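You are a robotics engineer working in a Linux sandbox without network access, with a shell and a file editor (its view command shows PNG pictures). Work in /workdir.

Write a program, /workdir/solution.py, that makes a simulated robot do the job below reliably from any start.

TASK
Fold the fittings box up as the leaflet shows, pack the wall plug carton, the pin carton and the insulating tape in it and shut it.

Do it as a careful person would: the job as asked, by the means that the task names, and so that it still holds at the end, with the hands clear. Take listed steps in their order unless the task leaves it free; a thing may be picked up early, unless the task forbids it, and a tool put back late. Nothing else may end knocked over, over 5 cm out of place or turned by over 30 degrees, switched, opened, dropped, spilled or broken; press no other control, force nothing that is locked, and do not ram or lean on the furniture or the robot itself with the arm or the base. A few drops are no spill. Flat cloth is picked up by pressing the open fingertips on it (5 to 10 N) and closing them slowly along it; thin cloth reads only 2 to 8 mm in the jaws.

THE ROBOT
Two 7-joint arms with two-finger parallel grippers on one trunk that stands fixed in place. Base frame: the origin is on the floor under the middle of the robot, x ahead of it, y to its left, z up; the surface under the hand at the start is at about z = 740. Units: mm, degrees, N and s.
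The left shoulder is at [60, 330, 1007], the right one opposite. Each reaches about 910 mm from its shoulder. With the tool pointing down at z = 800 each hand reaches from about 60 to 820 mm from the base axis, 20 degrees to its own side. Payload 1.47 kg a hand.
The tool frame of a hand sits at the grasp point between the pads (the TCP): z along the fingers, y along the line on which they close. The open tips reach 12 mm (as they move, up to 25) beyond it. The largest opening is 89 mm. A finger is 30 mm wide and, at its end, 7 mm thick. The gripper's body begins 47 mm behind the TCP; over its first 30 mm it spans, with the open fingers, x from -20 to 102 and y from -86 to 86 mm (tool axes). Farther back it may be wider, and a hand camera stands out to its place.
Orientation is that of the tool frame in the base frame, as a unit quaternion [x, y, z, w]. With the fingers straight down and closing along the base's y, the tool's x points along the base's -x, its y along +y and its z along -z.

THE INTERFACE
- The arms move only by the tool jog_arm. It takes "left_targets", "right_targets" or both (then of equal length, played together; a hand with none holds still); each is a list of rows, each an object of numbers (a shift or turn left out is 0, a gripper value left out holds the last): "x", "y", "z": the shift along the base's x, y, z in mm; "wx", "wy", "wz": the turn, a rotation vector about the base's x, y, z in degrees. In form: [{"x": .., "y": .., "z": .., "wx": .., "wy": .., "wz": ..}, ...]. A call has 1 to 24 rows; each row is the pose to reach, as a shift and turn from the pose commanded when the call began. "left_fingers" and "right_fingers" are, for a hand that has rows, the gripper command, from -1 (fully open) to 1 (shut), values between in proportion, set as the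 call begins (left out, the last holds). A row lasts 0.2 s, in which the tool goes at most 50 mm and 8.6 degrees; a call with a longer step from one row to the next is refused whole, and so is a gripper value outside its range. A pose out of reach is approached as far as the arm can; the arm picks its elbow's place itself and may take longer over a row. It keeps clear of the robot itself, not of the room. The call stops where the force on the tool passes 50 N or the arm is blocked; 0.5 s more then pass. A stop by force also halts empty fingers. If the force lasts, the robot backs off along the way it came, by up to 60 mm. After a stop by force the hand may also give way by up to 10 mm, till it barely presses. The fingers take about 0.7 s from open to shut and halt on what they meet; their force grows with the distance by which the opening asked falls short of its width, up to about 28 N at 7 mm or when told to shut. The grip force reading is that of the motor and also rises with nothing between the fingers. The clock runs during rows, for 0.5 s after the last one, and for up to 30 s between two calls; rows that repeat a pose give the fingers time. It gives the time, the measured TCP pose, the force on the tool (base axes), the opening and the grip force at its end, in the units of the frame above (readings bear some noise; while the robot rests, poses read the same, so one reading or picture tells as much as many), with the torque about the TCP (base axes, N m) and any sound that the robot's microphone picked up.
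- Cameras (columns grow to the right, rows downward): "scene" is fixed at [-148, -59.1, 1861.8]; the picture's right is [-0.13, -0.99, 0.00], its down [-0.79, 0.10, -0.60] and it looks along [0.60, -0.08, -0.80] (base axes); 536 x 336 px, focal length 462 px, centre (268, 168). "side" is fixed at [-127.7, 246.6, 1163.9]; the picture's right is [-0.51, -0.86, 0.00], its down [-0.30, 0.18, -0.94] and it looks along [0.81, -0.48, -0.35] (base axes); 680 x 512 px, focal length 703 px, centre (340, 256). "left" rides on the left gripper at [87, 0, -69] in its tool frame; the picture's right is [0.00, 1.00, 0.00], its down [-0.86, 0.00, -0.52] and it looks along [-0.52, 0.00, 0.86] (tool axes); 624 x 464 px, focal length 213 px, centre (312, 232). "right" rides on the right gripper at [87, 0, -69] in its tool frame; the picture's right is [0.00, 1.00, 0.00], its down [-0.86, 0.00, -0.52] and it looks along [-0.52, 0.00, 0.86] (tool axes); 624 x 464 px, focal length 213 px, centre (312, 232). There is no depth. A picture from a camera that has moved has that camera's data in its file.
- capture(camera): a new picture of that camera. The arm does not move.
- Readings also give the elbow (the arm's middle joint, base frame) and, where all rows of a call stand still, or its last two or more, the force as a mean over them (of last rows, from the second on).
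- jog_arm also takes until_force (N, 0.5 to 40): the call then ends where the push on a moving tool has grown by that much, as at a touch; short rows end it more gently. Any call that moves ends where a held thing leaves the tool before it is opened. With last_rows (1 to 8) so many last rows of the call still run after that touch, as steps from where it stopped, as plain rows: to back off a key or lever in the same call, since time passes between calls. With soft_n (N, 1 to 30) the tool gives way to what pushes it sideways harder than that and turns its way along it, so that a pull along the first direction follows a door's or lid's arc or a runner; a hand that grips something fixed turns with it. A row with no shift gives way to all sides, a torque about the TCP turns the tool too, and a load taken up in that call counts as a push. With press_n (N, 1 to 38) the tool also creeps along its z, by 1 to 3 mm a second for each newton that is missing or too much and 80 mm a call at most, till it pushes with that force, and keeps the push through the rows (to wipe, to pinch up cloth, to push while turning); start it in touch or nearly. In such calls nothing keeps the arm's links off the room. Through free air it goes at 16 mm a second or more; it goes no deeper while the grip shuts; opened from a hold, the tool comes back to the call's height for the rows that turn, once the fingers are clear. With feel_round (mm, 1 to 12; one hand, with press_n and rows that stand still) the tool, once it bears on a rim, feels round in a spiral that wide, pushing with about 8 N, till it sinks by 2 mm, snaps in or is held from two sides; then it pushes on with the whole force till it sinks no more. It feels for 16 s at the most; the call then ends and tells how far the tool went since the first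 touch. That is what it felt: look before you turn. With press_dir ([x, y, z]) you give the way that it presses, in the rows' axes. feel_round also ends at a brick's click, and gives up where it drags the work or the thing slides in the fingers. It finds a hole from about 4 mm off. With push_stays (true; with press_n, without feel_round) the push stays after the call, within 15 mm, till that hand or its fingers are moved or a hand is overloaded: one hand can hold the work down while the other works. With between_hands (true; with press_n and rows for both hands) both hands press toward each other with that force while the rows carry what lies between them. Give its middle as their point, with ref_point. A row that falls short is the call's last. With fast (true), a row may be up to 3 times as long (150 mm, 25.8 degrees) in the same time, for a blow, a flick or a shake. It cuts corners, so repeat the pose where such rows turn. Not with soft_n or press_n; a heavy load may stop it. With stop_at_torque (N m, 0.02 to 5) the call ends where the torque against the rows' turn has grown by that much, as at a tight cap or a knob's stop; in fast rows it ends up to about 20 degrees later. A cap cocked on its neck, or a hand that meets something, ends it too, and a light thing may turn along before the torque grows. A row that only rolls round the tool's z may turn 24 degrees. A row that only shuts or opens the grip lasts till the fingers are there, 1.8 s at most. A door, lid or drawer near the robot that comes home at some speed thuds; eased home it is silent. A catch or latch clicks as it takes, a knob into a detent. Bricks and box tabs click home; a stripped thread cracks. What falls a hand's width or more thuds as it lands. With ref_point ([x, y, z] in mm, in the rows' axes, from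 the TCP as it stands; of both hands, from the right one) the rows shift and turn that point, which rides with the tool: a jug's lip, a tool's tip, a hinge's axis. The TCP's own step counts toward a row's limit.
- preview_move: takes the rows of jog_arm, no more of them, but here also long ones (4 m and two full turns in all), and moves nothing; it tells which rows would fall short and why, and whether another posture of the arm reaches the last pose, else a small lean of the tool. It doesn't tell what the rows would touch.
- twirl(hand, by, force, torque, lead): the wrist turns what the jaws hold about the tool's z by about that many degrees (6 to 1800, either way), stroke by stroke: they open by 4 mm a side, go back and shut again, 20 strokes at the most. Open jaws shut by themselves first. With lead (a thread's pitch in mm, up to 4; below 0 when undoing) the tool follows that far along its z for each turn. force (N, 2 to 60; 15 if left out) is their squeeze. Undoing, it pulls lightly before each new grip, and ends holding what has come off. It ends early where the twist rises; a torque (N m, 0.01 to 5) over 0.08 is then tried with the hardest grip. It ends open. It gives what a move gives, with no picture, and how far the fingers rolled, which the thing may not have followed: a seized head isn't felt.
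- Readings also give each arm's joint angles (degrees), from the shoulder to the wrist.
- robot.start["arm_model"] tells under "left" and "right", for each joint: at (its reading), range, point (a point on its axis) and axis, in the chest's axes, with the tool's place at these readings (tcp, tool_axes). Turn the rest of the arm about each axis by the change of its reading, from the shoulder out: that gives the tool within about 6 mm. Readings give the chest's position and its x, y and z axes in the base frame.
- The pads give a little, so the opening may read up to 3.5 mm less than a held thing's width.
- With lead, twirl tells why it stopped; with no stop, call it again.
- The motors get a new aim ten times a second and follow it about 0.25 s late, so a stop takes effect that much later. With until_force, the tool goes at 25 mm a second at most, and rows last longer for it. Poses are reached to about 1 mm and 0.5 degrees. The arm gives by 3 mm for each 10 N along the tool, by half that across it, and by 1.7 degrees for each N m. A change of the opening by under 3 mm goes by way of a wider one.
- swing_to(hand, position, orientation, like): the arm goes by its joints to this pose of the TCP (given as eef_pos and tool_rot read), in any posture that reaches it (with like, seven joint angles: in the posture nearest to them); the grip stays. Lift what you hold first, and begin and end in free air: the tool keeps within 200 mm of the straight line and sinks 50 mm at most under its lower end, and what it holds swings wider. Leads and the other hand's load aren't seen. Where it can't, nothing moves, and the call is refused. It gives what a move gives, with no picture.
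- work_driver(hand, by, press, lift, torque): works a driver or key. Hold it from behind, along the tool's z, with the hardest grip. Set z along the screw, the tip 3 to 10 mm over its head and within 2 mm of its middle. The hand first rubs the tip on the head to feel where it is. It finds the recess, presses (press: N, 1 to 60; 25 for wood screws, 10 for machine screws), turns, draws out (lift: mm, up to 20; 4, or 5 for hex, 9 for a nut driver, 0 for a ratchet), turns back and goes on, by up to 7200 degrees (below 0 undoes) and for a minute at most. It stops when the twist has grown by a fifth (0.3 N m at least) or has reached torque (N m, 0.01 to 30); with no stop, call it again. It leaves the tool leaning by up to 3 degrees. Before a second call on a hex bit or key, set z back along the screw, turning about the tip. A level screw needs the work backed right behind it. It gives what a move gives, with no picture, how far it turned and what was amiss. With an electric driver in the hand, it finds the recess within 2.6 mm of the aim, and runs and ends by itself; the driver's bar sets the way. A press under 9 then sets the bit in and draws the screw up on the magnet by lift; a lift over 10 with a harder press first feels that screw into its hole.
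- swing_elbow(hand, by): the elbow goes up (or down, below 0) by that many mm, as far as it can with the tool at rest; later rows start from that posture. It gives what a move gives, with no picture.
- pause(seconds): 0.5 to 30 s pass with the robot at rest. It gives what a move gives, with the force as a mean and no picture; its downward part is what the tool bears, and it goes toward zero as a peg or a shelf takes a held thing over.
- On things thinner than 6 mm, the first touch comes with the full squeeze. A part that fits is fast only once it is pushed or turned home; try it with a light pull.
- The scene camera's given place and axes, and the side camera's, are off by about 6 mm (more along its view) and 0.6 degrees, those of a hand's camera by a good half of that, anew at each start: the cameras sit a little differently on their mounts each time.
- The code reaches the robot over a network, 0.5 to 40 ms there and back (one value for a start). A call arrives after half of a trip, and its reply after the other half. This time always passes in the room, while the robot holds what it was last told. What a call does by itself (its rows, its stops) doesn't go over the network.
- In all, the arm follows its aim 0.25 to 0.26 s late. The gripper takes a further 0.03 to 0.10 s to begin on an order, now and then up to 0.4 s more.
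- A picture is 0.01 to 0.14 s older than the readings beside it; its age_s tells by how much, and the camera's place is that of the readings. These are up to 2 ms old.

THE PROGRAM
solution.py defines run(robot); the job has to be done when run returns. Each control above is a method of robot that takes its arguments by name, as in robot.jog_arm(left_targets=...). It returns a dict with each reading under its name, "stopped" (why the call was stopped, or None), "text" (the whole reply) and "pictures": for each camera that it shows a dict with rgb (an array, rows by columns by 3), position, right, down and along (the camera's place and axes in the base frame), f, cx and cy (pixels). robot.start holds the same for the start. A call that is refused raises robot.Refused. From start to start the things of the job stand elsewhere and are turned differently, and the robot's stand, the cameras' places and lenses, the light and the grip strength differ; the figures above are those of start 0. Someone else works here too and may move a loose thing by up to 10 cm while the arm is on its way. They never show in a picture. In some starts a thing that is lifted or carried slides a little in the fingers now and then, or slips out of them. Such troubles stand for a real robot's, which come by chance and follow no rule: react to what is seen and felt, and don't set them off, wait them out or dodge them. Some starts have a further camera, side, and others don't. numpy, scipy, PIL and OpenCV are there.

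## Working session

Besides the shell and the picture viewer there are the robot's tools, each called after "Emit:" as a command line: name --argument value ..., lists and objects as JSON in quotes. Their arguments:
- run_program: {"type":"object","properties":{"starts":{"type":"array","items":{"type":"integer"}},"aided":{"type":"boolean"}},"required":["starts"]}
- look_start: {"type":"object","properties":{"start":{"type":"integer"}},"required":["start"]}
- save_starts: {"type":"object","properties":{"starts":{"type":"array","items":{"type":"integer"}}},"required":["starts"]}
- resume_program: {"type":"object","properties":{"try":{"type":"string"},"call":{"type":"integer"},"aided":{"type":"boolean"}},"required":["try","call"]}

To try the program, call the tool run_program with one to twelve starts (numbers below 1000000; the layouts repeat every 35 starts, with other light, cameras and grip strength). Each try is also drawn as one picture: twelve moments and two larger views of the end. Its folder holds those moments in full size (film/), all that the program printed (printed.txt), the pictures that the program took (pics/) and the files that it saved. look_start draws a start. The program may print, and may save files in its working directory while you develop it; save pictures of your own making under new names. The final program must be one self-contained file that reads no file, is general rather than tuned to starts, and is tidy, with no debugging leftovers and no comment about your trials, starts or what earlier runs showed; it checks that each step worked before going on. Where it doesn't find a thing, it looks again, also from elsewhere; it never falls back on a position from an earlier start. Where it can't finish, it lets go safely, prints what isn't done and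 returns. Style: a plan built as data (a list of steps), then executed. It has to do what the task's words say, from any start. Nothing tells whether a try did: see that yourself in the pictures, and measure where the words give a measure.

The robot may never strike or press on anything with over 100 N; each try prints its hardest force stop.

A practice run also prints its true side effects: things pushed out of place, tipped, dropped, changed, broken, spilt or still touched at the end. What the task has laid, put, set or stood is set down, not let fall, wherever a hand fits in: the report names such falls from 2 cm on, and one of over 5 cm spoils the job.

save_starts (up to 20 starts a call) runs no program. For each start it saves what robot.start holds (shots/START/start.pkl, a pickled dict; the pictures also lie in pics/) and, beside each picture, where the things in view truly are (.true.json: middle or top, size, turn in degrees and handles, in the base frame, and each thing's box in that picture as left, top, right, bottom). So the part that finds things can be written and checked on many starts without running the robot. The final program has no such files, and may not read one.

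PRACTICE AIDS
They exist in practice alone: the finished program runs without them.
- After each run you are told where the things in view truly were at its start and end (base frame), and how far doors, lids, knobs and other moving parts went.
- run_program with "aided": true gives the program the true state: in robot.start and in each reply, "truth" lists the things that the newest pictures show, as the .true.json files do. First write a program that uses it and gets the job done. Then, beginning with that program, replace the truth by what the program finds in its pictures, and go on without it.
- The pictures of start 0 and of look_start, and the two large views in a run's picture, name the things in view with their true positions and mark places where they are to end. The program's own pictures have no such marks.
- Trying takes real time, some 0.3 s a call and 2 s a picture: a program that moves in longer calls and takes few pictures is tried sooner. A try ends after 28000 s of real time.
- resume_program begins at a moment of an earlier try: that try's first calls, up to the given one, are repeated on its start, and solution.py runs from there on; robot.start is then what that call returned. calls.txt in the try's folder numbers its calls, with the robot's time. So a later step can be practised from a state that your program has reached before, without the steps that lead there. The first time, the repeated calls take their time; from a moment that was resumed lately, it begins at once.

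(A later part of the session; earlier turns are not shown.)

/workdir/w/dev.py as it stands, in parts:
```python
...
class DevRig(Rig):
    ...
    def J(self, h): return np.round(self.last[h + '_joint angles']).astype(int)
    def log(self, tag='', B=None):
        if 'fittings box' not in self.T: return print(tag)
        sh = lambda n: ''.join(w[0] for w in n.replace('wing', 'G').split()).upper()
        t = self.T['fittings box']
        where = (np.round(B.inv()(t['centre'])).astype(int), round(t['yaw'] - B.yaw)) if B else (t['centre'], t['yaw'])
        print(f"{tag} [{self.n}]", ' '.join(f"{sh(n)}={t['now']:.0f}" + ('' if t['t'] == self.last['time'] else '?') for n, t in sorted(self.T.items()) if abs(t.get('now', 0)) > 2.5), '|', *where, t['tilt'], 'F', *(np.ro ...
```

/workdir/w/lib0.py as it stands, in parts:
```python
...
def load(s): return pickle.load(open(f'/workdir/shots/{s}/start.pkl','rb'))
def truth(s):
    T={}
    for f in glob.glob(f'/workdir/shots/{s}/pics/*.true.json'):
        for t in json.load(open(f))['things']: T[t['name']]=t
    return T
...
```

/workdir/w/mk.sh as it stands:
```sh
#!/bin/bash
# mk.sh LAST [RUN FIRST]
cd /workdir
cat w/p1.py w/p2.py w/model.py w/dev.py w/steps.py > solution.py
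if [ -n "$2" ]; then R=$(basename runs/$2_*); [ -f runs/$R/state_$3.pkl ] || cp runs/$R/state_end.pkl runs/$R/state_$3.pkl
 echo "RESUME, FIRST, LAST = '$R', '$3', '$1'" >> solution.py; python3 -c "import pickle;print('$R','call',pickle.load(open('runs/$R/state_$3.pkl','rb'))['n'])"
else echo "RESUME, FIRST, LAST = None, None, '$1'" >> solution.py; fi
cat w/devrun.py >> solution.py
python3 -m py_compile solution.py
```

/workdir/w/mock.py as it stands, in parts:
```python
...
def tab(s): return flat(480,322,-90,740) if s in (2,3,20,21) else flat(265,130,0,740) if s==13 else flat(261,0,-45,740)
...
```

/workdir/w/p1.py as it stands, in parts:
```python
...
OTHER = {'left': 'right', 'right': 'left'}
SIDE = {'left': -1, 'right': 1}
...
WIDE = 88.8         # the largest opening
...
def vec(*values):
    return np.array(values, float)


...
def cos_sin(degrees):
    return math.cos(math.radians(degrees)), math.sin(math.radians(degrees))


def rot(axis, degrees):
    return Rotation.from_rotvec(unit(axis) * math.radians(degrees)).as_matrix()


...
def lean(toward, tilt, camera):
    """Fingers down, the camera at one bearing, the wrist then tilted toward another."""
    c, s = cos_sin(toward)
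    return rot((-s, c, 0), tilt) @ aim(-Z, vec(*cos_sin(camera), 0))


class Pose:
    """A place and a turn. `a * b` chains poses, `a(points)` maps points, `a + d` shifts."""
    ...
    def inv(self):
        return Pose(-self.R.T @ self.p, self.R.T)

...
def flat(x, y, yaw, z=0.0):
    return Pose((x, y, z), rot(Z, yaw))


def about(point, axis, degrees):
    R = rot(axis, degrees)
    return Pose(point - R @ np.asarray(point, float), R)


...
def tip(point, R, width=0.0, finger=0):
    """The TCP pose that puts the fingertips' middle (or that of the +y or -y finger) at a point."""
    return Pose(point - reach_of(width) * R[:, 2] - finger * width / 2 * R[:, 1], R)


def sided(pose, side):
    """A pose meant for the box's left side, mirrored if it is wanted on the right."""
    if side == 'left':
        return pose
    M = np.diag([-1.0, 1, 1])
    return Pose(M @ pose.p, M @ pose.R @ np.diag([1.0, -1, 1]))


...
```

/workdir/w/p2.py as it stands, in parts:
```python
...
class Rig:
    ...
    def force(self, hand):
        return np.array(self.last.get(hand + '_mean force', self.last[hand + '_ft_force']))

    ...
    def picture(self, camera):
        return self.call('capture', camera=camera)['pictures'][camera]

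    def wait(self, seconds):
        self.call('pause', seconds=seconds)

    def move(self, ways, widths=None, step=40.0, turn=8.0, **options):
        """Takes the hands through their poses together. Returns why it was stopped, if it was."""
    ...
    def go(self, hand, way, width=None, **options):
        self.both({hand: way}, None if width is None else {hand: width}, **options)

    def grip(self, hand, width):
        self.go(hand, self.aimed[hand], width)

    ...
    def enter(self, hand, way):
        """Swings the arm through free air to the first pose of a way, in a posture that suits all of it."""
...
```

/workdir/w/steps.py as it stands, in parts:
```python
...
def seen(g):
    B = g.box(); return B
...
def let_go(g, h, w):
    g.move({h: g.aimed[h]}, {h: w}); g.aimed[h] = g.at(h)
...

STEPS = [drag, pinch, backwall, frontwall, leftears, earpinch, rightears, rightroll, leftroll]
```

```bash
cd /workdir; ls runs/034*/ runs/034*/pics runs/034*/film; cat w/mont.py w/off.py w/mock.py w/m1.py w/lib0.py; tail -30 runs/034*/printed.txt
```

```text
runs/034_start27/:
calls.txt
film
film.png
pics
printed.txt
solution.py
state_earpinch.pkl
state_end.pkl
state_leftears.pkl
state_leftroll.pkl
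state_rightears.pkl
state_rightroll.pkl

runs/034_start27/film:
00_44s.png
01_58s.png
02_73s.png
03_79s.png
04_93s.png
05_104s.png
06_117s.png
07_134s.png
08_150s.png
09_159s.png
10_177s.png
11_192s.png

runs/034_start27/pics:
041_left.json
041_left.png
046_left.json
046_left.png
052_left.json
052_left.png
054_left.json
054_left.png
060_left.json
060_left.png
072_left.json
072_left.png
075_left.json
075_left.png
081_right.json
081_right.png
086_right.json
086_right.png
095_right.json
095_right.png
105_right.json
105_right.png
112_right.json
112_right.png
122_left.json
122_left.png
126_right.json
126_right.png
130_left.json
130_left.png
141_left.json
141_left.png
148_left.json
148_left.png
157_left.json
157_left.png
158_right.json
158_right.png
import sys,glob,cv2,numpy as np
run=glob.glob(f'/workdir/runs/{sys.argv[1]}_*')[0]
fs=sorted(f for f in glob.glob(run+'/pics/*.png') if not f.split('/')[-1].startswith('000'))
if len(sys.argv)>2 and sys.argv[2]=='film': fs=sorted(glob.glob(run+'/film/*.png')); del sys.argv[2]
if len(sys.argv)>2: fs=[fs[int(i)] for i in sys.argv[2].split(',')]
ims=[]
for f in fs[:9]:
    im=cv2.resize(cv2.imread(f),(520,387),interpolation=cv2.INTER_AREA); cv2.putText(im,f.split('/')[-1][:-4],(5,18),0,.6,(0,255,255),2); ims.append(im)
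n=2 if len(ims) in(2,4) else 3
while len(ims)%n: ims.append(ims[0]*0)
cv2.imwrite('/workdir/w/a.png',np.vstack([np.hstack(ims[i:i+n]) for i in range(0,len(ims),n)])); print(len(fs))
for _f in ('p1','p2','model','dev'): exec(open(f'/workdir/w/{_f}.py').read())
A=vec
from scipy.spatial import cKDTree
from functools import lru_cache
import pickle
def boxpts(x0,x1,y0,y1,z0,z1,d=4):
    g=np.stack(np.meshgrid(*[np.linspace(a,b,max(2,int(abs(b-a)/d)+2)) for a,b in ((x0,x1),(y0,y1),(z0,z1))],indexing='ij'),-1)
    m=np.zeros(g.shape[:3],bool); m[[0,-1]]=True; m[:,[0,-1]]=True; m[:,:,[0,-1]]=True
    return g[m]
@lru_cache(None)
def hand(w):
    f=w/88.8; dz=np.interp(w,[0,44.5,88.8],[0,-1.3,-12.3]); h=w/2
    ey,ez=np.interp(w,[0,44.5,88.8],[50,70,86]),np.interp(w,[0,44.5,88.8],[-36,-50,-68])
    fin=np.vstack([boxpts(-15,15,h,h+7,-16+dz,24.3+dz,2),boxpts(-13,13,h+7,h+12,-16+dz,16+dz,3)])
    link=[boxpts(-15,15,h+2,h+16,-28+dz,-16+dz)]
    for a,b in (((h+16,-22+dz),(ey,ez)),((ey,ez),(52,-80))):
        for t in np.linspace(0,1,12):
            y,z=np.array(a)*(1-t)+np.array(b)*t; link.append(boxpts(-15,15,y-6,y,z-3,z,5))
    link=np.vstack(link); M=A(1,-1,1)
    body=[boxpts(-25,25,-52,52,-50,-48)]
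    for z in np.arange(-52,-150,-5.):
        x=np.interp(-z,[48,150],[25,37]); b=boxpts(-x,x,-52,52,z,z+.01,5); body.append(b[(abs(b[:,0])>x-.1)|(abs(b[:,1])>51.9)])
    a=np.linspace(0,6.28,40)
    for z in np.arange(-150,-260,-6.): body.append(np.c_[40*np.cos(a),40*np.sin(a),a*0+z])
    cam=np.vstack([boxpts(73,113,-18,18,-104,-64),boxpts(30,80,-6,6,-135,-95)])
    return dict(fin=np.vstack([fin,fin*M]),link=np.vstack([link,link*M]),body=np.vstack(body),cam=cam)
@lru_cache(None)
def panel(name):
    o=np.array(PANELS[name][3],float); lo,hi=o.min(0),o.max(0)
    g=np.stack(np.meshgrid(np.arange(lo[0],hi[0],2.),np.arange(lo[1],hi[1],2.)),-1).reshape(-1,2)
    g=g[[cv2.pointPolygonTest(o.astype('f4'),tuple(map(float,p)),False)>=0 for p in g]]
    e=np.vstack([np.linspace(a,b,int(np.linalg.norm(b-a))+2) for a,b in zip(o,np.roll(o,-1,0))])
    g=np.vstack([g,e]); return cKDTree(np.c_[g,np.ones(len(g))])
def clear(H,w,folds,lim=12):
    out={}; P=panel_poses(folds)
    for part,pts in hand(round(w)).items():
        q=H(pts)
        if q[:,2].min()<lim: out[part+'/table']=round(q[:,2].min())
        for n,p in P.items():
            d=panel(n).query(p.inv()(q),distance_upper_bound=lim+1)[0].min()-1
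            if d<lim: out[part+'/'+n]=round(d)
    return out
def hh(H1,w1,H2,w2):
    return round(cKDTree(H1(np.vstack(list(hand(round(w1)).values())))).query(H2(np.vstack(list(hand(round(w2)).values()))[::3]))[0].min())
exec(open('/workdir/w/off.py').read())
import sys; sys.path.insert(0,'/workdir/w')
from lib0 import load, truth
Rot=Rotation
def fk(a,q):
    p,R,P,Ax=a.chain(q[None]); return Pose(p[0],R[0]),P[0],Ax[0]
Arm.fk=fk
def tab(s): return flat(480,322,-90,740) if s in (2,3,20,21) else flat(265,130,0,740) if s==13 else flat(261,0,-45,740)
def track(a,goal,q,iters=12):
    for _ in range(iters):
        now,P,Ax=a.fk(q); e=np.r_[(goal.p-now.p)/200,Rot.from_matrix(goal.R@now.R.T).as_rotvec()]
        if np.linalg.norm(e)<2e-3: break
        J=np.vstack([np.cross(Ax,now.p-P).T/200,Ax.T]); W=np.ones(7)
        for _ in range(3):
            Jw=J*W; dq=W*(Jw.T@np.linalg.solve(Jw@Jw.T+0.001*np.eye(6),e)); dq*=min(1,0.15/(abs(dq).max()+1e-9))
            bad=((q+dq<a.limits[:,0])|(q+dq>a.limits[:,1]))&(W>0)
            if not bad.any(): break
            W[bad]=0
        q=np.clip(q+dq,a.limits[:,0],a.limits[:,1])
    return q,np.linalg.norm(e)*200
def spheres(a,q):
    H,P,Ax=a.fk(q); k=P[5]-Ax[4]*np.sign(Ax[4]@(P[5]-P[3]))*270
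    L=[(P[1]+(P[3]-P[1])*t,55) for t in (0,.33,.66,1)]+[(k+(P[5]-k)*t,48) for t in (0,.25,.5,.75)]+[(P[5],70),(H(0,0,-247),55),(H(0,0,-190),45),(H(0,0,-140),48)]
    L+=[(H(0,y,z),32) for y in (-24,24) for z in (-75,-105)]+[(H(93,0,-84),28),(H(0,0,0),20),(H(0,-30,-38),22),(H(0,30,-38),22)]
    return np.array([l[0] for l in L]),np.array([l[1] for l in L])
def boxd(p,lo,hi): return np.linalg.norm(np.maximum(np.maximum(lo-p,p-hi),0),axis=1)
class Mock:
    class Refused(Exception): pass
    def __init__(s,n):
        st=load(n); s.T=tab(n); s.arm={h:Arm(st['arm_model'][h],Pose((0,0,1007))) for h in HANDS}; s.q={h:np.radians(st[h+'_joint angles']) for h in HANDS}
        s.cmd={h:s.arm[h].fk(s.q[h])[0] for h in HANDS}; s.w={h:88.8 for h in HANDS}; s.truth=list(truth(n).values()); s.t=0; s.reset()
        s.start=dict(s.rep(),arm_model=st['arm_model'],**{'chest position':[0,0,1007],'chest axes':np.eye(3)})
    def reset(s): s.worst={}
    def low(s,k,v): s.worst[k]=min(s.worst.get(k,1e9),v)
    def rep(s):
        r={'time':s.t,'stopped':None,'text':'','truth':s.truth,'pictures':{c:None for c in ('left','right','scene','side')}}
        for h in HANDS:
            H=s.arm[h].fk(s.q[h])[0]
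            r.update({h+'_eef_pos':H.p,h+'_tool_rot':Rot.from_matrix(H.R).as_quat(),h+'_joint angles':np.degrees(s.q[h]),h+'_ft_force':np.zeros(3),h+'_ft_torque':np.zeros(3),h+'_gripper_width':s.w[h],h+'_gripper_force':0})
        return r
    def check(s,moved):
        sp={h:spheres(s.arm[h],s.q[h]) for h in HANDS}
        s.low('arms',(np.linalg.norm(sp['left'][0][:,None]-sp['right'][0],axis=2)-sp['left'][1][:,None]-sp['right'][1]).min())
        for h in moved:
            a=s.arm[h]; m=np.degrees(np.minimum(s.q[h]-a.limits[:,0],a.limits[:,1]-s.q[h])); j=int(m.argmin())
            if m[j]<15: s.low(f'{h[0]}J{j+1}',m[j])
            p,r=sp[h]; t=s.T.inv()(p)
            Lf=(Pose((0,383,0),rot(X,-27))).inv()(t)
            s.low(h[0]+'leaf',(boxd(Lf,A(135,0,0),A(555,100,300))-r).min()); s.low(h[0]+'wall',(580-t[:,1]-r).min())
            s.low(h[0]+'tab',(boxd(t[:12],A(0,0,-800),A(1400,580,0))-r[:12]).min())
            s.low(h[0]+'base',min((boxd(p[5:],A(-150,-430,0),A(160,430,745))-r[5:]).min(),(np.linalg.norm(p[7:,:2]-a.points[0,:2],axis=1)-65-r[7:]).min()))
            s.low(h[0]+'reach',649-np.linalg.norm(p[8]-p[0]))
    def jog_arm(s,**k):
        hs=[h for h in HANDS if h+'_targets' in k]; c0=dict(s.cmd)
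        for i in range(len(k[hs[0]+'_targets'])):
            for h in hs:
                r=k[h+'_targets'][i]; goal=Pose(c0[h].p+A(r['x'],r['y'],r['z']),Rot.from_rotvec(np.radians([r['wx'],r['wy'],r['wz']])).as_matrix()@c0[h].R)
                q0=s.q[h]; d,an=gap(goal,s.cmd[h])
                for t in (.5,1): s.q[h],e=track(s.arm[h],mix(s.cmd[h],goal,t),s.q[h])
                s.cmd[h]=goal
                if e>1.5: s.low(h[0]+'MISS',-e)
                s.low(h[0]+'dq',-np.degrees(abs(s.q[h]-q0)).max()*8/max(an,d/6,2))
            s.check(hs); s.t+=.2
        for h in hs:
            if h+'_fingers' in k: s.w[h]=(1-k[h+'_fingers'])*44.4
        s.t+=.5; return s.rep()
    def swing_to(s,hand,position,orientation,like=None):
        goal=Pose(position,Rot.from_quat(orientation).as_matrix()); q1,e=track(s.arm[hand],goal,np.radians(like) if like is not None else s.q[hand],60); q0=s.q[hand]
        if e>1.5: s.low(hand[0]+'MISS',-e)
        for t in np.linspace(0,1,12):
            s.q[hand]=q0+(q1-q0)*t; s.check([hand]); s.low(hand[0]+'swingz',s.arm[hand].fk(s.q[hand])[0].p[2]-740)
        s.cmd[hand]=goal; s.t+=3; return s.rep()
    def pause(s,seconds): s.t+=seconds; return s.rep()
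    def capture(s,camera): return s.rep()
    def report(s,tag):
        lim={'arms':25,'leaf':45,'wall':45,'tab':20,'base':30,'reach':25,'dq':-28,'swingz':150}
        print(f'{tag:10s} t={s.t:.0f}',{k:round(v) for k,v in s.worst.items() if v<lim.get(k,lim.get(k[1:],1e9))},*[np.round(np.degrees(s.q[h])).astype(int) for h in HANDS]); s.reset()
exec(open('/workdir/w/mock.py').read()); exec(open('/workdir/w/steps.py').read())
DevRig.log=lambda *a,**k:None
import builtins
for n in map(int,sys.argv[1:]):
    M=Mock(n); g=DevRig(M); S={'T':M.T,'mock':1}; print('start',n)
    for f in STEPS:
        
        if f.__name__=='leftears': seen=lambda g:S['B']
        try: f(g,S)
        except Failed as e: print('FAILED',e)
        M.report(f.__name__)
        if f.__name__=='drag':
            B=M.T*flat(M.T.inv()(g.box().p)[0],22,0); b=[t for t in M.truth if t['name']=='fittings box'][0]; b['centre']=list(B.p); b['yaw']=B.yaw; g.note(M.rep())
import pickle, json, glob, os, numpy as np, cv2
def load(s): return pickle.load(open(f'/workdir/shots/{s}/start.pkl','rb'))
def truth(s):
    T={}
    for f in glob.glob(f'/workdir/shots/{s}/pics/*.true.json'):
        for t in json.load(open(f))['things']: T[t['name']]=t
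    return T
def proj(pic,P):
    d=np.asarray(P,float)-np.asarray(pic['position'])
    z=d@np.asarray(pic['along'])
    return np.stack([pic['cx']+pic['f']*(d@np.asarray(pic['right']))/z, pic['cy']+pic['f']*(d@np.asarray(pic['down']))/z],-1),z
def ortho(pic,o,eu,ev,ur,vr,s):
    u=np.arange(ur[0],ur[1],1/s); v=np.arange(vr[1],vr[0],-1/s)
    U,V=np.meshgrid(u,v)
    P=np.asarray(o,float)+U[...,None]*np.asarray(eu)+V[...,None]*np.asarray(ev)
    q,z=proj(pic,P); q[z<=0]=-10
    return cv2.remap(pic['rgb'],(q[...,0]-.5).astype('f4'),(q[...,1]-.5).astype('f4'),cv2.INTER_CUBIC)
def rpic(run,name):
    p=json.load(open(f'/workdir/runs/{run}/pics/{name}.json'))
    p={k:(np.array(v) if isinstance(v,list) else v) for k,v in p.items()}
    p['rgb']=cv2.imread(f'/workdir/runs/{run}/pics/{name}.png')[...,::-1].copy()
    return p
mid [78] BW=88? FW=86? LBE=90 LFE=90 L=-7? RBE=99 RFE=92 RIW=3 ROW=86 RWT=4 | [0 2 1] 0 1 F [ 0 -1  0] [-1 -1  0] w 2.4 39.9
wall up [79] BW=88? FW=86? LBE=91 LFE=92 L=-7? RBE=103 RFE=97 RIW=9 ROW=91 RWT=65 | [-2  3  1] -1 0 F [2 2 0] [ 1 -2  2] w 2.4 40.4
15 [80] BW=88? FW=86 LBE=90 LFE=90 L=-7? RBE=97 RFE=92 RIW=25 ROW=90 RWT=98 | [0 2 1] 0 0 F [-1  0  1] [0 0 1] w 2.4 40.0
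over [ 86  48 -68 121  58  54 174] [81] BW=88 FW=86 LBE=90 LFE=90 L=-7? RBE=94 RFE=92 RIW=37 ROW=90 RWT=102 | [0 2 1] 0 0 F [ 0 -1  0] [-1 -1  2] w 2.4 40.0
20 [84] BW=88? FW=86 LBE=90 LFE=90 L=-7? RBE=93 RFE=91 RIW=59 ROW=90 RWT=102 | [1 2 1] 0 0 F [-1 -1  1] [1 1 1] w 2.4 20.1
shut [86] BW=88? FW=86? LBE=90 LFE=90 L=-7? RBE=90 RFE=90 RIW=107 ROW=90 RWT=73 | [0 3 1] 0 0 F [0 0 1] [0 0 2] w 2.4 6.4
open [88] BW=88? FW=86? LBE=90 LFE=90 L=-7? RBE=89 RFE=89 RIW=98 ROW=90 RWT=81 | [0 3 1] 0 0 F [0 0 0] [0 1 0] w 2.4 20.5
  TXT heard: click
ridge [91] BW=88? FW=86? LBE=90 LFE=89 L=-7? RBE=89 RFE=89 RIW=82 ROW=90 RWT=97 | [0 3 1] 1 0 F [1 0 0] [-6  1 16] w 2.4 0.0
off [92] BW=88? FW=86? LBE=90 LFE=89 L=-7? RBE=89 RFE=89 RIW=82 ROW=90 RWT=97 | [0 3 1] 1 0 F [0 0 0] [-1  0  0] w 2.4 0.0
wall held [95] BW=88? FW=86? LBE=90 LFE=89 L=-7? RBE=89 RFE=89 RIW=84 ROW=90 RWT=96 | [0 0 1] 0 0 F [-1  0  1] [0 0 0] w 2.4 6.6
L open [98] BW=87 FW=86 LBE=90? LFE=89? RBE=89 RFE=89 RIW=84 ROW=90 RWT=96 | [1 2 1] 1 0 F [0 1 0] [0 0 1] w 23.9 6.6
moved [ 68  48 -63 111  54  56 138] [101] BW=87 FW=86 LBE=90? LFE=89? RBE=89 RFE=89 RIW=84 ROW=90 RWT=96 | [0 0 1] 0 0 F [ 0 -2  0] [-2 -1  4] w 23.9 6.6
== leftroll call 101
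  posture left [-28.  27.  32. 137. -90. -35. -65.] cost 198
tilted [105] BW=87 FW=86 LBE=90? LFE=89? RBE=89 RFE=89 RIW=84 ROW=90 RWT=96 | [ 1  0 14] 0 9 F [0 0 0] [0 0 0] w 0.0 6.6
under [107] BW=87 FW=85 LBE=90? LFE=89? LIW=8 LOW=18 LWT=9 RBE=90 RFE=90 RIW=84 ROW=90 RWT=96 | [-1  0  3] 0 1 F [ 0  0 -1] [0 0 0] w 0.0 6.6
raised [-31  45  51 128 -78  -7 -76] [108] BW=87? FW=85? LBE=90? LFE=89 LIW=4 LOW=57 LWT=5 RBE=90 RFE=90 RIW=84 ROW=90 RWT=96 | [-1  0  2] 0 1 F [0 0 1] [ 0 -1  1] w 0.0 6.6
mid [110] BW=87? FW=85? LBE=90 LFE=89 LIW=3 LOW=86 LWT=4 RBE=89 RFE=89 RIW=84 ROW=90 RWT=96 | [0 0 2] 0 0 F [0 0 0] [-1 -1  0] w 40.0 6.6
wall up [111] BW=87? FW=85? LBE=118 LFE=108 LIW=8 LOW=92 LWT=65 RBE=89 RFE=89 RIW=84 ROW=90 RWT=96 | [0 1 1] 0 0 F [0 2 2] [ 0 -1  0] w 40.4 6.6
15 [112] BW=87? FW=85? LBE=95 LFE=93 LIW=33 LOW=89 LWT=92 RBE=89 RFE=89 RIW=84 ROW=90 RWT=96 | [0 0 1] 0 0 F [-1  1  1] [0 0 1] w 39.8 6.6
over [  4  56  52  86 -49  62 -92] [113] BW=87? FW=85? LBE=92 LFE=94 LIW=44 LOW=91 LWT=97 RBE=89 RFE=89 RIW=84 ROW=90 RWT=96 | [0 0 1] 0 0 F [0 0 2] [ 1 -1  0] w 39.8 6.6
20 [116] BW=87? FW=85? LBE=89 LFE=89 LIW=65 LOW=89 LWT=97 RBE=89 RFE=89 RIW=84 ROW=90 RWT=96 | [-1  0  1] 0 0 F [ 0 -1  0] [0 1 0] w 20.0 6.6
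shut [118] BW=87? FW=85? LBE=90 LFE=90 LIW=106 LOW=90 LWT=74 RBE=89 RFE=89 RIW=84 ROW=90 RWT=96 | [-1  0  1] 0 0 F [ 0 -2  0] [0 2 0] w 5.9 6.6
open [120] BW=87? FW=85? LBE=89 LFE=89 LIW=100 LOW=90 LWT=79 RBE=89 RFE=89 RIW=84 ROW=90 RWT=96 | [0 0 1] 0 0 F [0 0 0] [0 0 0] w 20.6 6.6
  TXT heard: click
ridge [123] BW=87? FW=85? LBE=91 LFE=91 LIW=89 LOW=91 LWT=90 RBE=89 RFE=89 RIW=84 ROW=90 RWT=96 | [0 0 1] 0 0 F [-3  1 12] [0 0 1] w 0.1 6.6
off [124] BW=87? FW=85? LBE=89 LFE=89 LIW=89 LOW=89 LWT=90 RBE=89 RFE=89 RIW=84 ROW=90 RWT=96 | [0 0 1] 0 0 F [0 0 0] [0 0 0] w 0.1 6.6
free [130] BW=86? FW=85? LBE=89? LFE=89? LIW=89 LOW=89? LWT=90 RBE=89 RFE=89 RIW=84 ROW=89 RWT=95 | [0 0 1] 0 0 F [0 0 0] [0 0 0] w 0.1 24.5
== end call 130
```

View /workdir/runs/034_start27/film/11_192s.png

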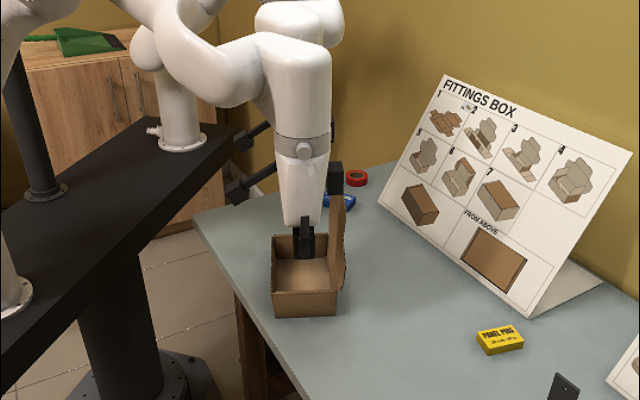

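```bash
cd /workdir; python3 w/mont.py 034 17,18; python3 - <<'E'
import pickle
st=pickle.load(open('/workdir/runs/034_start27/state_end.pkl','rb'))
for k,t in st['T'].items(): print(k,t)
print(st['cmd'])
E
```

```text
2
fittings box {'name': 'fittings box', 'centre': [545.0, -140.0, 741.0], 'size': [161.0, 97.0, 2.0], 'yaw': -70.0, 'tilt': 0, 'foot_top_z': [740.0, 742.0], 't': 192.2}
wall plug carton {'name': 'wall plug carton', 'centre': [534.0, 139.0, 749.0], 'size': [70.0, 44.0, 18.0], 'yaw': -11.0, 'tilt': 0, 'foot_top_z': [740.0, 758.0], 't': 192.2}
inside {'name': 'fittings box inside', 'top': [549.0, -139.0, 742.0], 'size': [122.0, 71.0], 'yaw': -70.0, 't': 192.2}
pin carton {'name': 'pin carton', 'centre': [876.0, -188.0, 748.0], 'size': [60.0, 36.0, 17.0], 'yaw': 31.0, 'tilt': 0, 'foot_top_z': [740.0, 757.0], 't': 192.2}
insulating tape {'name': 'insulating tape', 'centre': [551.0, 251.0, 748.0], 'size': [52.0, 52.0, 17.0], 'yaw': -9.0, 'tilt': 0, 'foot_top_z': [740.0, 757.0], 't': 192.2}
front wall {'name': 'fittings box front wall', 'centre': [498.0, -157.0, 769.0], 'moves': 'turns', 'axis': [-0.34, 0.94, 0.02], 'pivot': [500.0, -156.0, 744.0], 'now': 85.4, 'shut_open': [90.0, 0.0], 't': 167.4}
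left front ear {'name': 'fittings box left front ear', 'centre': [490.0, -76.0, 767.0], 'handles': [[505.0, -71.0, 765.0]], 'moves': 'turns', 'axis': [0.09, 0.03, -1.0], 'pivot': [471.0, -84.0, 767.0], 'now': 89.3, 'shut_open': [90.0, 0.0], 't': 187.7}
left outer wall {'name': 'fittings box left outer wall', 'centre': [518.0, -64.0, 767.0], 'moves': 'turns', 'axis': [0.94, 0.34, 0.0], 'pivot': [518.0, -64.0, 741.0], 'now': 89.4, 'shut_open': [90.0, 0.0], 't': 187.7}
left wall top {'name': 'fittings box left wall top', 'centre': [518.0, -66.0, 793.0], 'moves': 'turns', 'axis': [0.94, 0.34, 0.0], 'pivot': [518.0, -63.0, 793.0], 'now': 90.3, 'shut_open': [90.0, 0.0], 't': 192.2}
right front ear {'name': 'fittings box right front ear', 'centre': [544.0, -224.0, 767.0], 'handles': [[559.0, -219.0, 765.0]], 'moves': 'turns', 'axis': [-0.09, -0.03, 1.0], 'pivot': [524.0, -231.0, 767.0], 'now': 89.4, 'shut_open': [90.0, 0.0], 't': 192.2}
left inner wall {'name': 'fittings box left inner wall', 'centre': [519.0, -69.0, 768.0], 'handles': [[520.0, -69.0, 750.0]], 'moves': 'turns', 'axis': [0.94, 0.34, 0.0], 'pivot': [519.0, -68.0, 793.0], 'now': 88.9, 'shut_open': [90.0, 0.0], 't': 192.2}
right outer wall {'name': 'fittings box right outer wall', 'centre': [573.0, -216.0, 767.0], 'moves': 'turns', 'axis': [-0.94, -0.34, 0.0], 'pivot': [573.0, -216.0, 741.0], 'now': 89.4, 'shut_open': [90.0, 0.0], 't': 192.2}
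back wall {'name': 'fittings box back wall', 'centre': [592.0, -123.0, 767.0], 'moves': 'turns', 'axis': [0.34, -0.94, 0.0], 'pivot': [591.0, -123.0, 741.0], 'now': 86.5, 'shut_open': [90.0, 0.0], 't': 187.7}
left back ear {'name': 'fittings box left back ear', 'centre': [546.0, -56.0, 767.0], 'handles': [[531.0, -61.0, 764.0]], 'moves': 'turns', 'axis': [0.06, 0.02, 1.0], 'pivot': [566.0, -49.0, 767.0], 'now': 89.4, 'shut_open': [90.0, 0.0], 't': 187.7}
right wall top {'name': 'fittings box right wall top', 'centre': [572.0, -214.0, 793.0], 'moves': 'turns', 'axis': [-0.94, -0.34, 0.0], 'pivot': [573.0, -216.0, 793.0], 'now': 94.7, 'shut_open': [90.0, 0.0], 't': 192.2}
right back ear {'name': 'fittings box right back ear', 'centre': [600.0, -204.0, 767.0], 'handles': [[585.0, -209.0, 764.0]], 'moves': 'turns', 'axis': [-0.06, -0.02, -1.0], 'pivot': [619.0, -196.0, 767.0], 'now': 89.4, 'shut_open': [90.0, 0.0], 't': 192.2}
right inner wall {'name': 'fittings box right inner wall', 'centre': [571.0, -211.0, 767.0], 'handles': [[571.0, -211.0, 749.0]], 'moves': 'turns', 'axis': [-0.94, -0.34, 0.0], 'pivot': [572.0, -212.0, 793.0], 'now': 84.5, 'shut_open': [90.0, 0.0], 't': 192.2}
left lid wing {'name': 'fittings box left lid wing', 'centre': [567.0, -35.0, 841.0], 'handles': [[562.0, -18.0, 851.0]], 'moves': 'turns', 'axis': [0.08, 0.03, 1.0], 'pivot': [573.0, -53.0, 839.0], 'now': -0.6, 'shut_open': [90.0, 0.0], 't': 192.2}
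lid {'name': 'fittings box lid', 'centre': [598.0, -121.0, 840.0], 'moves': 'turns', 'axis': [0.34, -0.94, 0.0], 'pivot': [594.0, -122.0, 793.0], 'now': -1.3, 'shut_open': [90.0, 0.0], 't': 192.2}
tuck flap {'name': 'fittings box tuck flap', 'centre': [603.0, -119.0, 910.0], 'handles': [[604.0, -118.0, 925.0]], 'moves': 'turns', 'axis': [0.34, -0.94, 0.0], 'pivot': [601.0, -119.0, 887.0], 'now': 0.0, 'shut_open': [90.0, 0.0], 't': 192.2}
right lid wing {'name': 'fittings box right lid wing', 'centre': [629.0, -207.0, 841.0], 'handles': [[636.0, -222.0, 851.0]], 'moves': 'turns', 'axis': [-0.08, -0.03, -1.0], 'pivot': [622.0, -189.0, 839.0], 'now': -0.8, 'shut_open': [90.0, 0.0], 't': 192.2}
{'left': (array([518.32242882, -66.70397558, 900.3       ]), array([[-9.39692621e-01, -3.42020143e-01,  2.36803010e-17],
       [-3.42020143e-01,  9.39692621e-01, -3.35485711e-17],
       [ 1.07779170e-17,  3.96244847e-17, -1.00000000e+00]])), 'right': (array([ 572.9, -213.3,  896. ]), array([[-0.93947644, -0.34260567, -0.00231683],
       [-0.34260967,  0.93947644,  0.00162118],
       [ 0.00162118,  0.00231683, -0.999996  ]]))}
```

View /workdir/w/a.png

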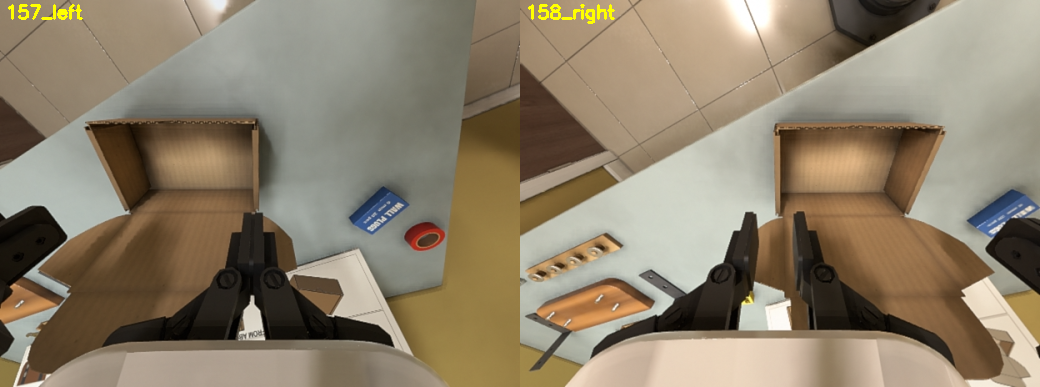

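```bash
cd /workdir/w; cat > o5.py <<'E'
exec(open('/workdir/w/mock.py').read())
for n in range(35):
    T=truth(n); Tb=tab(n); b=T['fittings box']; s=f"{n:2d} blank {np.round(Tb.inv()(b['centre'])[:2]).astype(int)} {round((b['yaw']-Tb.yaw+180)%360-180):4d} "
    for k in ('wall plug carton','pin carton','insulating tape'):
        if k not in T: s+=' | ?'; continue
        c=np.array(T[k]['centre']); d=[np.hypot(c[0]-60,c[1]-y) for y in (330,-330)]; i=int(np.argmin(d))
        bear=math.degrees(math.atan2(c[1]-(330,-330)[i],c[0]-60))
        s+=f" | {np.round(Tb.inv()(c)[:2]).astype(int)} z{c[2]:.0f} {'LR'[i]}{min(d):.0f} a{(T[k]['yaw']-bear+90)%180-90:.0f}"
    print(s)
print(T.keys())
E
python3 o5.py
```

```text
 0 blank [390  78]  -15  | [ 69 246] z749 L471 a-31 | [579 194] z748 R750 a56 | [122 152] z748 L502 a-64
 1 blank [361  83]    2  | [129 172] z749 L511 a55 | [616 255] z748 R820 a21 | [150 286] z748 L560 a11
 2 blank [310 104]   -1  | [112 309] z749 L739 a-90 | [564 313] z748 R738 a-48 | [ 47 192] z748 L614 a84
 3 blank [304 137]   13  | [  4 294] z749 L714 a85 | [526 233] z748 R665 a-32 | [ 61 145] z748 L569 a-65
 4 blank [303 107]   16  | [ 71 296] z749 L491 a44 | [554 346] z748 R858 a60 | [ 63 196] z748 L451 a49
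 5 blank [299 158]  -38  | [ 74 281] z749 L488 a43 | [486 278] z750 R763 a9 | [ 88 165] z748 L469 a78
 6 blank [331 109]  -21  | [101 346] z749 L540 a-55 | [634 181] z748 R777 a-57 | [ 95 168] z748 L477 a23
 7 blank [196 121]  -36  | [141 295] z749 L555 a64 | [538 288] z748 R800 a77 | [ 16 207] z750 L409 a41
 8 blank [360 107]  -32  | [168 292] z749 L579 a69 | [540 312] z750 R821 a24 | [ 42 267] z748 L453 a-25
 9 blank [247 129]  -39  | [113 331] z749 L544 a-34 | [611 204] z748 R778 a-61 | [-13 369] z748 L457 a-72
10 blank [424 110]   19  | [197 226] z749 L588 a66 | [682 182] z748 R812 a82 | [ 99 253] z748 L501 a17
11 blank [315  47]    6  | [157 280] z749 L565 a-44 | [665 200] z748 R813 a33 | [126 180] z748 L509 a51
12 blank [284  79]  -37  | [ 49 240] z749 L449 a-20 | [534 228] z748 R749 a-80 | [49 24] z748 R402 a26
13 blank [291 132]    5  | [ 68 160] z750 L276 a43 | [608 351] z748 L827 a-72 | [ 46 249] z748 L256 a22
14 blank [288  74]  -21  | [47 45] z749 R423 a-12 | [600 278] z748 R828 a31 | [ 75 262] z748 L482 a34
15 blank [322  91]  -28  | [141 212] z750 L531 a-32 | [586 186] z748 R748 a87 | [ 32 285] z748 L451 a-10
16 blank [264 101]  -11  | [ 71 240] z749 L470 a-59 | [570 330] z748 R852 a64 | [ 39 333] z748 L480 a90
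17 blank [281 151]  -21  | [ 33 153] z749 L413 a-11 | [540 255] z748 R774 a72 | [ 87 319] z748 L515 a-13
18 blank [238  90]   -3  | [ 63 346] z749 L507 a17 | [559 317] z748 R836 a2 | [ 60 220] z748 L454 a72
19 blank [337  56]   21  | [120 169] z749 L501 a72 | [662 190] z748 R803 a10 | [110 285] z748 L522 a-54
20 blank [377 123]  -21  | [228 290] z749 L748 a7 | [674 256] z748 R676 a-60 | [146 182] z748 L621 a44
21 blank [348 116]    0  | [ 98 265] z749 L693 a53 | [595 250] z748 R672 a58 | [113 157] z748 L590 a6
22 blank [367 107]   26  | [107 252] z749 L508 a-29 | [531 254] z748 R768 a-82 | [126 140] z748 L504 a44
23 blank [213 138]   18  | [131 332] z751 L560 a-87 | [508 317] z748 R809 a-26 | [ 30 359] z748 L486 a50
24 blank [321  89]  -17  | [90 39] z749 R414 a-22 | [585 173] z748 R738 a-25 | [ 54 309] z748 L482 a70
25 blank [409  69]  -23  | [272 257] z749 R658 a15 | [565 190] z750 R738 a9 | [177 104] z748 R487 a-12
26 blank [450  79]    4  | [243 262] z749 L642 a-89 | [594 225] z748 R783 a-53 | [250 168] z748 R567 a-7
27 blank [293  99]   -6  | [105 264] z749 L510 a-19 | [568 302] z748 R828 a21 | [ 28 383] z748 L497 a0
28 blank [274 124]  -16  | [ 62 394] z749 L532 a-66 | [498 240] z748 R738 a-6 | [ 41 240] z748 L442 a-7
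29 blank [227 103]  -26  | [ 74 182] z751 L458 a-71 | [575 293] z748 R825 a9 | [111 302] z748 L530 a-75
30 blank [340  83]  -29  | [95 76] z749 R452 a14 | [655 205] z748 R809 a50 | [190 190] z750 L574 a-2
31 blank [300 184]   35  | [ 62 424] z749 L549 a-62 | [610 175] z748 R756 a-69 | [ 48 311] z748 L477 a13
32 blank [317 118]   12  | [ 98 296] z749 L516 a76 | [625 233] z748 R810 a-21 | [ 93 207] z748 L482 a-83
33 blank [347  93]  -24  | [160 259] z749 L561 a-39 | [579 158] z748 R723 a8 | [139  28] z748 R406 a48
34 blank [313  47]  -13  | [163 188] z749 L547 a-14 | [544 190] z748 R724 a-6 | [ 56 274] z748 L468 a-75
dict_keys(['fittings box', 'wall plug carton', 'fittings box inside', 'pin carton', 'insulating tape', 'fittings box right front ear', 'fittings box right wall top', 'fittings box right outer wall', 'fittings box right inner wall', 'fittings box front wall', 'fittings box right back ear', 'fittings box left inner wall', 'fittings box back wall', 'fittings box left wall top', 'fittings box left front ear', 'fittings box left outer wall'])
```

```bash
cd /workdir/w; python3 - <<'E'
s=open('steps.py').read()
s=s[:s.index('STEPS = [')]
s+='''
def item(g, name):
    t = g.T[name]; return flat(*t['centre'][:2], t['yaw'], 740)
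DOWN = lean(0, 0, 0)
def carry(g, h, P, size, Q, free, over=110):
    top = lambda p: Pose(np.r_[p.p[:2], 740 + over], p.R)
    way = [top(P), P, top(P), top(Q), Q]
    g.enter(h, way); g.go(h, P + 35 * Z, min(size + 24, WIDE)); g.go(h, P, step=20); g.grip(h, 0); g.log(f'held {g.J(h)}')
    g.go(h, [top(P), top(Q)]); g.go(h, Q + 6 * Z, step=25); g.move({h: Q + -3 * Z}, step=3, until_force=3); g.log('down')
    let_go(g, h, size + free); g.go(h, top(Q), step=25); g.picture(h)
def pack(g, S):
    B = S['B'] = seen(g); A = lambda u, v, z, w: B * tip((u, v, z), lean(0, 0, -90), w)
    g.go('left', g.aimed['left'] + B.R @ vec(-120, -30, 20)); g.go('right', g.aimed['right'] + B.R @ vec(120, -30, 20))
    I = item(g, 'pin carton'); P = I * tip((-8, 0, 7), lean(180, 48, 90), 36)
    P = min((I * flat(0, 0, k) * tip((-8, 0, 7), lean(180, 48, 0), 36) for k in (0, 180)), key=lambda p: np.linalg.norm(p(0, 0, -247) - g.arm['right'].shoulder))
    carry(g, 'right', P, 36, about(P.p, Z, -10) * P + vec(-150, -90, 0), 20, 70)
    g.go('right', g.aimed['right'] + vec(-60, -60, 80))
    def best(h, I, w, ks): return min((I * tip((0, 0, 6), lean(0, 0, k), w) for k in ks), key=lambda p: abs((p.yaw - B.yaw + 90 + 180) % 360 - 180))
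    carry(g, 'left', best('left', item(g, 'wall plug carton'), 44, (0, 180)), 44, A(-29, 5, 8, 44), 6)
    g.go('left', g.aimed['left'] + B.R @ vec(-200, -30, 40))
    carry(g, 'right', best('right', item(g, 'pin carton'), 36, (0, 180)), 36, A(31, 5, 8, 36), 6)
    g.go('right', g.aimed['right'] + B.R @ vec(170, -30, 40))
    I = item(g, 'insulating tape'); carry(g, 'left', tip(I(0, 0, 6), B.R @ lean(0, 0, -90), 52), 52, A(-22, 5, 26, 52), 8)
    g.go('left', g.aimed['left'] + B.R @ vec(-200, -30, 40))
    for n in ('wall plug carton', 'pin carton', 'insulating tape'): t = g.T[n]; print(n, B.inv()(t['centre']), t['yaw'] - B.yaw, t['tilt'])
    g.log('packed', B)

VL = 55.
def lidhold(h, z=125., u=25.): return sided(tip((-u, VL + 1, z), lean(0, 0, 180)), h)
def wingpose(a, out=0.):
    c, s = cos_sin(a); r = np.interp(a, [120, 160], [28, 33])
    K = vec(-72.5, VL, 108) + r * vec(-c, -s, 0) + (1 + out) * vec(-s, c, 0)
    R = rot(Z, np.interp(a, [0, 60, 150], [-15, 0, 15])) @ lean(180, 60, 0)
    return tip(K + vec(-5 * s, -7 * np.clip((a - 90) / 20, -1, 1), 0), R)
def wing(g, S, h):
    B = S['B'] = seen(g); o = OTHER[h]; W = lambda way: [B * sided(p, h) for p in way]
    H = B * lidhold(o)
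    g.enter(o, [H + 90 * Z, H] + ([B * tuckpose(a) for a in (0, 50, 105)] if o == 'right' else [])); g.grip(o, 50); g.go(o, H, step=25); g.grip(o, 0); g.picture(o); g.log(f'lid held {g.J(o)}', B)
    there = [wingpose(0, 18) + vec(-70, 0, 30), wingpose(0, 18)] + [wingpose(a) for a in (10, 30, 50, 70, 90, 110, 130, 150, 168)]
    back = [wingpose(a, 4) for a in (150, 125, 100, 85)] + [wingpose(85) + vec(-70, -10, 40)]
    g.enter(h, W(there + back)); g.grip(h, 0)
    g.go(h, W(there[:7]), step=20); g.picture(h); g.log(f'90 {g.J(h)}', B)
    g.go(h, W(there[7:]), step=20); g.picture(h); g.wait(4); g.log(f'in {g.J(h)}', B)
    g.go(h, W(back), step=20); g.picture(h); g.log('rest', B)
    g.go(h, g.aimed[h] + B.R @ vec(SIDE[h] * 40, 0, 90))
def rightwing(g, S):
    wing(g, S, 'right'); let_go(g, 'left', 30); g.go('left', [g.aimed['left'] + 90 * Z, g.aimed['left'] + S['B'].R @ vec(-200, 0, 90)])
def leftwing(g, S): wing(g, S, 'left')
TUCKH = vec(0, VL + 1, 147.3)
def tuckpose(a): return about(TUCKH, X, a) * lidhold('right', 158, 0)
def tuck(g, S):
    B = S['B']; h = 'right'
    let_go(g, h, 16); g.go(h, B * tuckpose(0)); g.grip(h, 0); g.log('tuck held', B)
    for a in (35, 70, 105):
        g.go(h, [B * tuckpose(a - 17), B * tuckpose(a)]); g.wait(1); g.log(f'{a} {g.J(h)} {g.force(h)} {g.last["right_ft_torque"]}', B)
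    g.wait(3); g.go(h, [B * tuckpose(a) for a in (85, 62)]); let_go(g, h, 20); g.go(h, g.aimed[h] * Pose((0, 0, -55))); g.picture(h); g.log('free', B)
LIDH = vec(0, 51, 53)
def funnel(phi, w, beta=118.):
    c, s = cos_sin(phi); d = max(180 - beta - phi, 0); e = (w - 3) / (s + c * math.tan(math.radians(d)))
    rear = LIDH + (94.4 - e) * vec(0, -s, c) + vec(0, c, s)
    return tip(rear + vec(0, -w / 2, 0), lean(0, 0, 0), w)
def close(g, S):
    B = S['B'] = seen(g); h = 'right'
    P = B * funnel(0, 32)
    g.enter(h, [P + 70 * Z, P, B * funnel(90, 42)])
    g.go(h, P + 70 * Z + B.R @ vec(0, 8, 0), 50); g.go(h, P + 18 * Z + B.R @ vec(0, 10, 0), step=20); g.picture(h); g.log('above', B)
    g.go(h, P + B.R @ vec(0, 10, 0), step=10); g.log('on', B); g.go(h, P, 32); g.log('V', B)
    for phi, w in ((15, 32), (30, 36), (45, 42), (55, 42), (62, 42), (70, 42), (80, 42), (92, 42)):
        g.go(h, B * funnel(phi, w), w, step=10); g.log(f'{phi}', B)
    g.picture('left'); g.wait(3); g.log(f'{g.force(h)}', B)
    g.go(h, g.aimed[h] + 80 * Z, step=15); g.wait(3); g.picture(h); g.log('end', B)

STEPS = [drag, pinch, backwall, frontwall, leftears, earpinch, rightears, rightroll, leftroll, pack, rightwing, leftwing, tuck, close]
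'''
open('steps.py','w').write(s)
s=open('dev.py').read()
s=s.replace("for n, t in sorted(self.T.items()) if abs(t.get('now', 0)) > 2.5)","for n, t in sorted(self.T.items()) if abs(t.get('now', 0)) > 2.5 and not (self.n > 130 and ('ear' in n or n.count(' ') > 1 and 'wing' not in n)))")
open('dev.py','w').write(s)
E
./mk.sh close 034 pack
```

```text
034_start27 call 130
```

Emit:
resume_program --try "034_start27" --call 130 --aided true

```text
start 27: the program ran to its end; ended at 264 s after 49 calls; force stops 0; side effects: fit box on the floor; picture: runs/035_start27/film.png
truly, at the start (base frame, mm): fittings box middle [538.0, -137.0, 741.0], turned -51.0 degrees; wall plug carton middle [522.0, 113.0, 749.0], turned -44.0 degrees; fittings box inside top [541.0, -135.0, 742.0], turned -51.0 degrees; pin carton middle [876.0, -188.0, 748.0], turned 31.0 degrees; insulating tape middle [551.0, 251.0, 748.0], turned -9.0 degrees; fittings box front wall middle [480.0, -184.0, 741.0], turned to 0.0 degrees (shut 90.0, open 0.0); fittings box left front ear middle [419.0, -105.0, 741.0], turned to -0.0 degrees (shut 90.0, open 0.0); fittings box left outer wall middle [471.0, -54.0, 741.0], turned to -0.0 degrees (shut 90.0, open 0.0); fittings box left wall top middle [453.0, -32.0, 741.0], turned to -0.0 degrees (shut 90.0, open 0.0); fittings box right front ear middle [543.0, -260.0, 741.0], turned to -0.0 degrees (shut 90.0, open 0.0); fittings box left inner wall middle [436.0, -10.0, 741.0], turned to -0.0 degrees (shut 90.0, open 0.0); fittings box right outer wall middle [604.0, -221.0, 741.0], turned to -0.0 degrees (shut 90.0, open 0.0); fittings box back wall middle [596.0, -91.0, 741.0], turned to -0.0 degrees (shut 90.0, open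 0.0); fittings box left back ear middle [532.0, -14.0, 741.0], turned to 0.0 degrees (shut 90.0, open 0.0); fittings box right wall top middle [622.0, -243.0, 741.0], turned to -0.0 degrees (shut 90.0, open 0.0); fittings box right back ear middle [656.0, -169.0, 741.0], turned to 0.0 degrees (shut 90.0, open 0.0)
truly, at the end (base frame, mm): fittings box middle [-119.0, -673.0, 1.0], turned -148.0 degrees; wall plug carton middle [537.0, -108.0, 749.0], turned 15.0 degrees; pin carton middle [647.0, -331.0, 748.0], turned 21.0 degrees; insulating tape middle [542.0, -117.0, 766.0], turned -9.0 degrees; wide washer middle [822.0, -454.0, 759.0], turned 45.0 degrees; wide washer middle [861.0, -493.0, 759.0], turned 45.0 degrees; shelf bracket middle [915.0, -350.0, 780.0], turned -41.0 degrees; washer holder middle [880.0, -513.0, 751.0], turned -45.0 degrees; wide washer middle [900.0, -532.0, 759.0], turned 45.0 degrees; box leaflet middle [834.0, 91.0, 873.0], turned -44.0 degrees; wide washer middle [939.0, -571.0, 759.0], turned 45.0 degrees
truly, parts that move: fittings box front wall turns from 90 (shut) to 0 (open) degrees: 0 at the start, 0 to 88.6 on the way, 84.7 at the end; fittings box left front ear turns from 90 (shut) to 0 (open) degrees: -0 at the start, -0 to 165.4 on the way, 89.4 at the end; fittings box left outer wall turns from 90 (shut) to 0 (open) degrees: -0 at the start, -0 to 91.8 on the way, 89.4 at the end; fittings box left wall top turns from 90 (shut) to 0 (open) degrees: -0 at the start, -0 to 96.9 on the way, 90.2 at the end; fittings box right front ear turns from 90 (shut) to 0 (open) degrees: -0 at the start, -0 to 159.8 on the way, 89.4 at the end; fittings box left inner wall turns from 90 (shut) to 0 (open) degrees: -0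 at the start, -0 to 106 on the way, 89 at the end; fittings box right outer wall turns from 90 (shut) to 0 (open) degrees: -0 at the start, -0 to 90.8 on the way, 89.4 at the end; fittings box back wall turns from 90 (shut) to 0 (open) degrees: -0 at the start, -0 to 88.6 on the way, 86.5 at the end
== pack call 130
held [ 13  66  -6  63  78  20 -88] [136] BW=86? FW=85 | [545.0, -140.0, 741.0] -69.0 0 F [0 0 0] [-1 -1  5] w 0.0 36.1
down [140] BW=86? FW=85? | [545.0, -140.0, 741.0] -69.0 0 F [0 0 0] [0 0 0] w 0.0 36.1
held [ -18   33   41  117  -33   42 -146] [148] BW=86? FW=85? | [545.0, -140.0, 741.0] -69.0 0 F [0 0 0] [0 0 0] w 43.2 56.0
down [152] BW=86 FW=85? | [547.0, -240.0, 741.0] -76.0 0 F [0 0 1] [0 0 0] w 43.2 56.2
held [ 31  64 -47  68  46  66 141] [160] BW=86 FW=85? | [547.0, -244.0, 741.0] -77.0 0 F [0 0 0] [0 0 0] w 50.0 0.0
  TXT heard: thud
down [163] BW=86? FW=85? | [-119.0, -673.0, 1.0] -148.0 0 F [0 0 0] [0 0 0] w 49.8 0.0
held [ -10   25   19  122  -14   35 -141] [171] BW=86? FW=85? | [-119.0, -673.0, 1.0] -148.0 0 F [0 0 0] [0 0 0] w 52.2 42.1
down [175] BW=86? FW=85? | [-119.0, -673.0, 1.0] -148.0 0 F [0 0 0] [0 0 0] w 52.2 42.1
wall plug carton [-32.8   3.4   9. ] 85.0 0
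pin carton [214.4  30.5   8. ] 91.0 0
insulating tape [-22.6   5.   26. ] 61.0 0
packed [179] BW=86? FW=85? | [ 274 -806 -739] -78 0 F [ 0 -1 -1] [1 0 0] w 60.1 42.1
== rightwing call 179
  posture left [  88.   71.   22.   17.  -22.   88. -186.] cost 12254
FAILED the left arm finds no way to its work [   3    6   33  124   -4   50 -122] [ 56  34 -66 108  35  62 135]
```

```bash
cd /workdir; python3 w/mont.py 035 film 1,2,3,4,5,6,7,8,9; tail -52 runs/035*/calls.txt | cut -c1-150 | head -36
```

```text
9
128 192.2 s pause
129 192.2 s capture
130 192.2 s capture
131 193.7 s jog_arm
132 195.1 s jog_arm
133 200.1 s swing_to
134 201.3 s jog_arm
135 202.2 s jog_arm
136 203.8 s jog_arm
137 205.9 s jog_arm
138 206.9 s jog_arm
139 207.9 s jog_arm
140 208.9 s pause
141 209.8 s jog_arm
142 210.8 s jog_arm
143 210.8 s capture
144 211.9 s jog_arm
145 214.5 s swing_to
146 216.2 s jog_arm
147 217.1 s jog_arm
148 218.8 s jog_arm
149 221.4 s jog_arm
150 222.5 s jog_arm
151 224.1 s jog_arm
152 225.1 s pause
153 226.0 s jog_arm
154 227.3 s jog_arm
155 227.3 s capture
156 229.2 s jog_arm
157 235.1 s swing_to
158 236.0 s jog_arm
159 236.9 s jog_arm
160 238.2 s jog_arm
161 241.3 s jog_arm
162 243.2 s jog_arm
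163 244.3 s jog_arm
```

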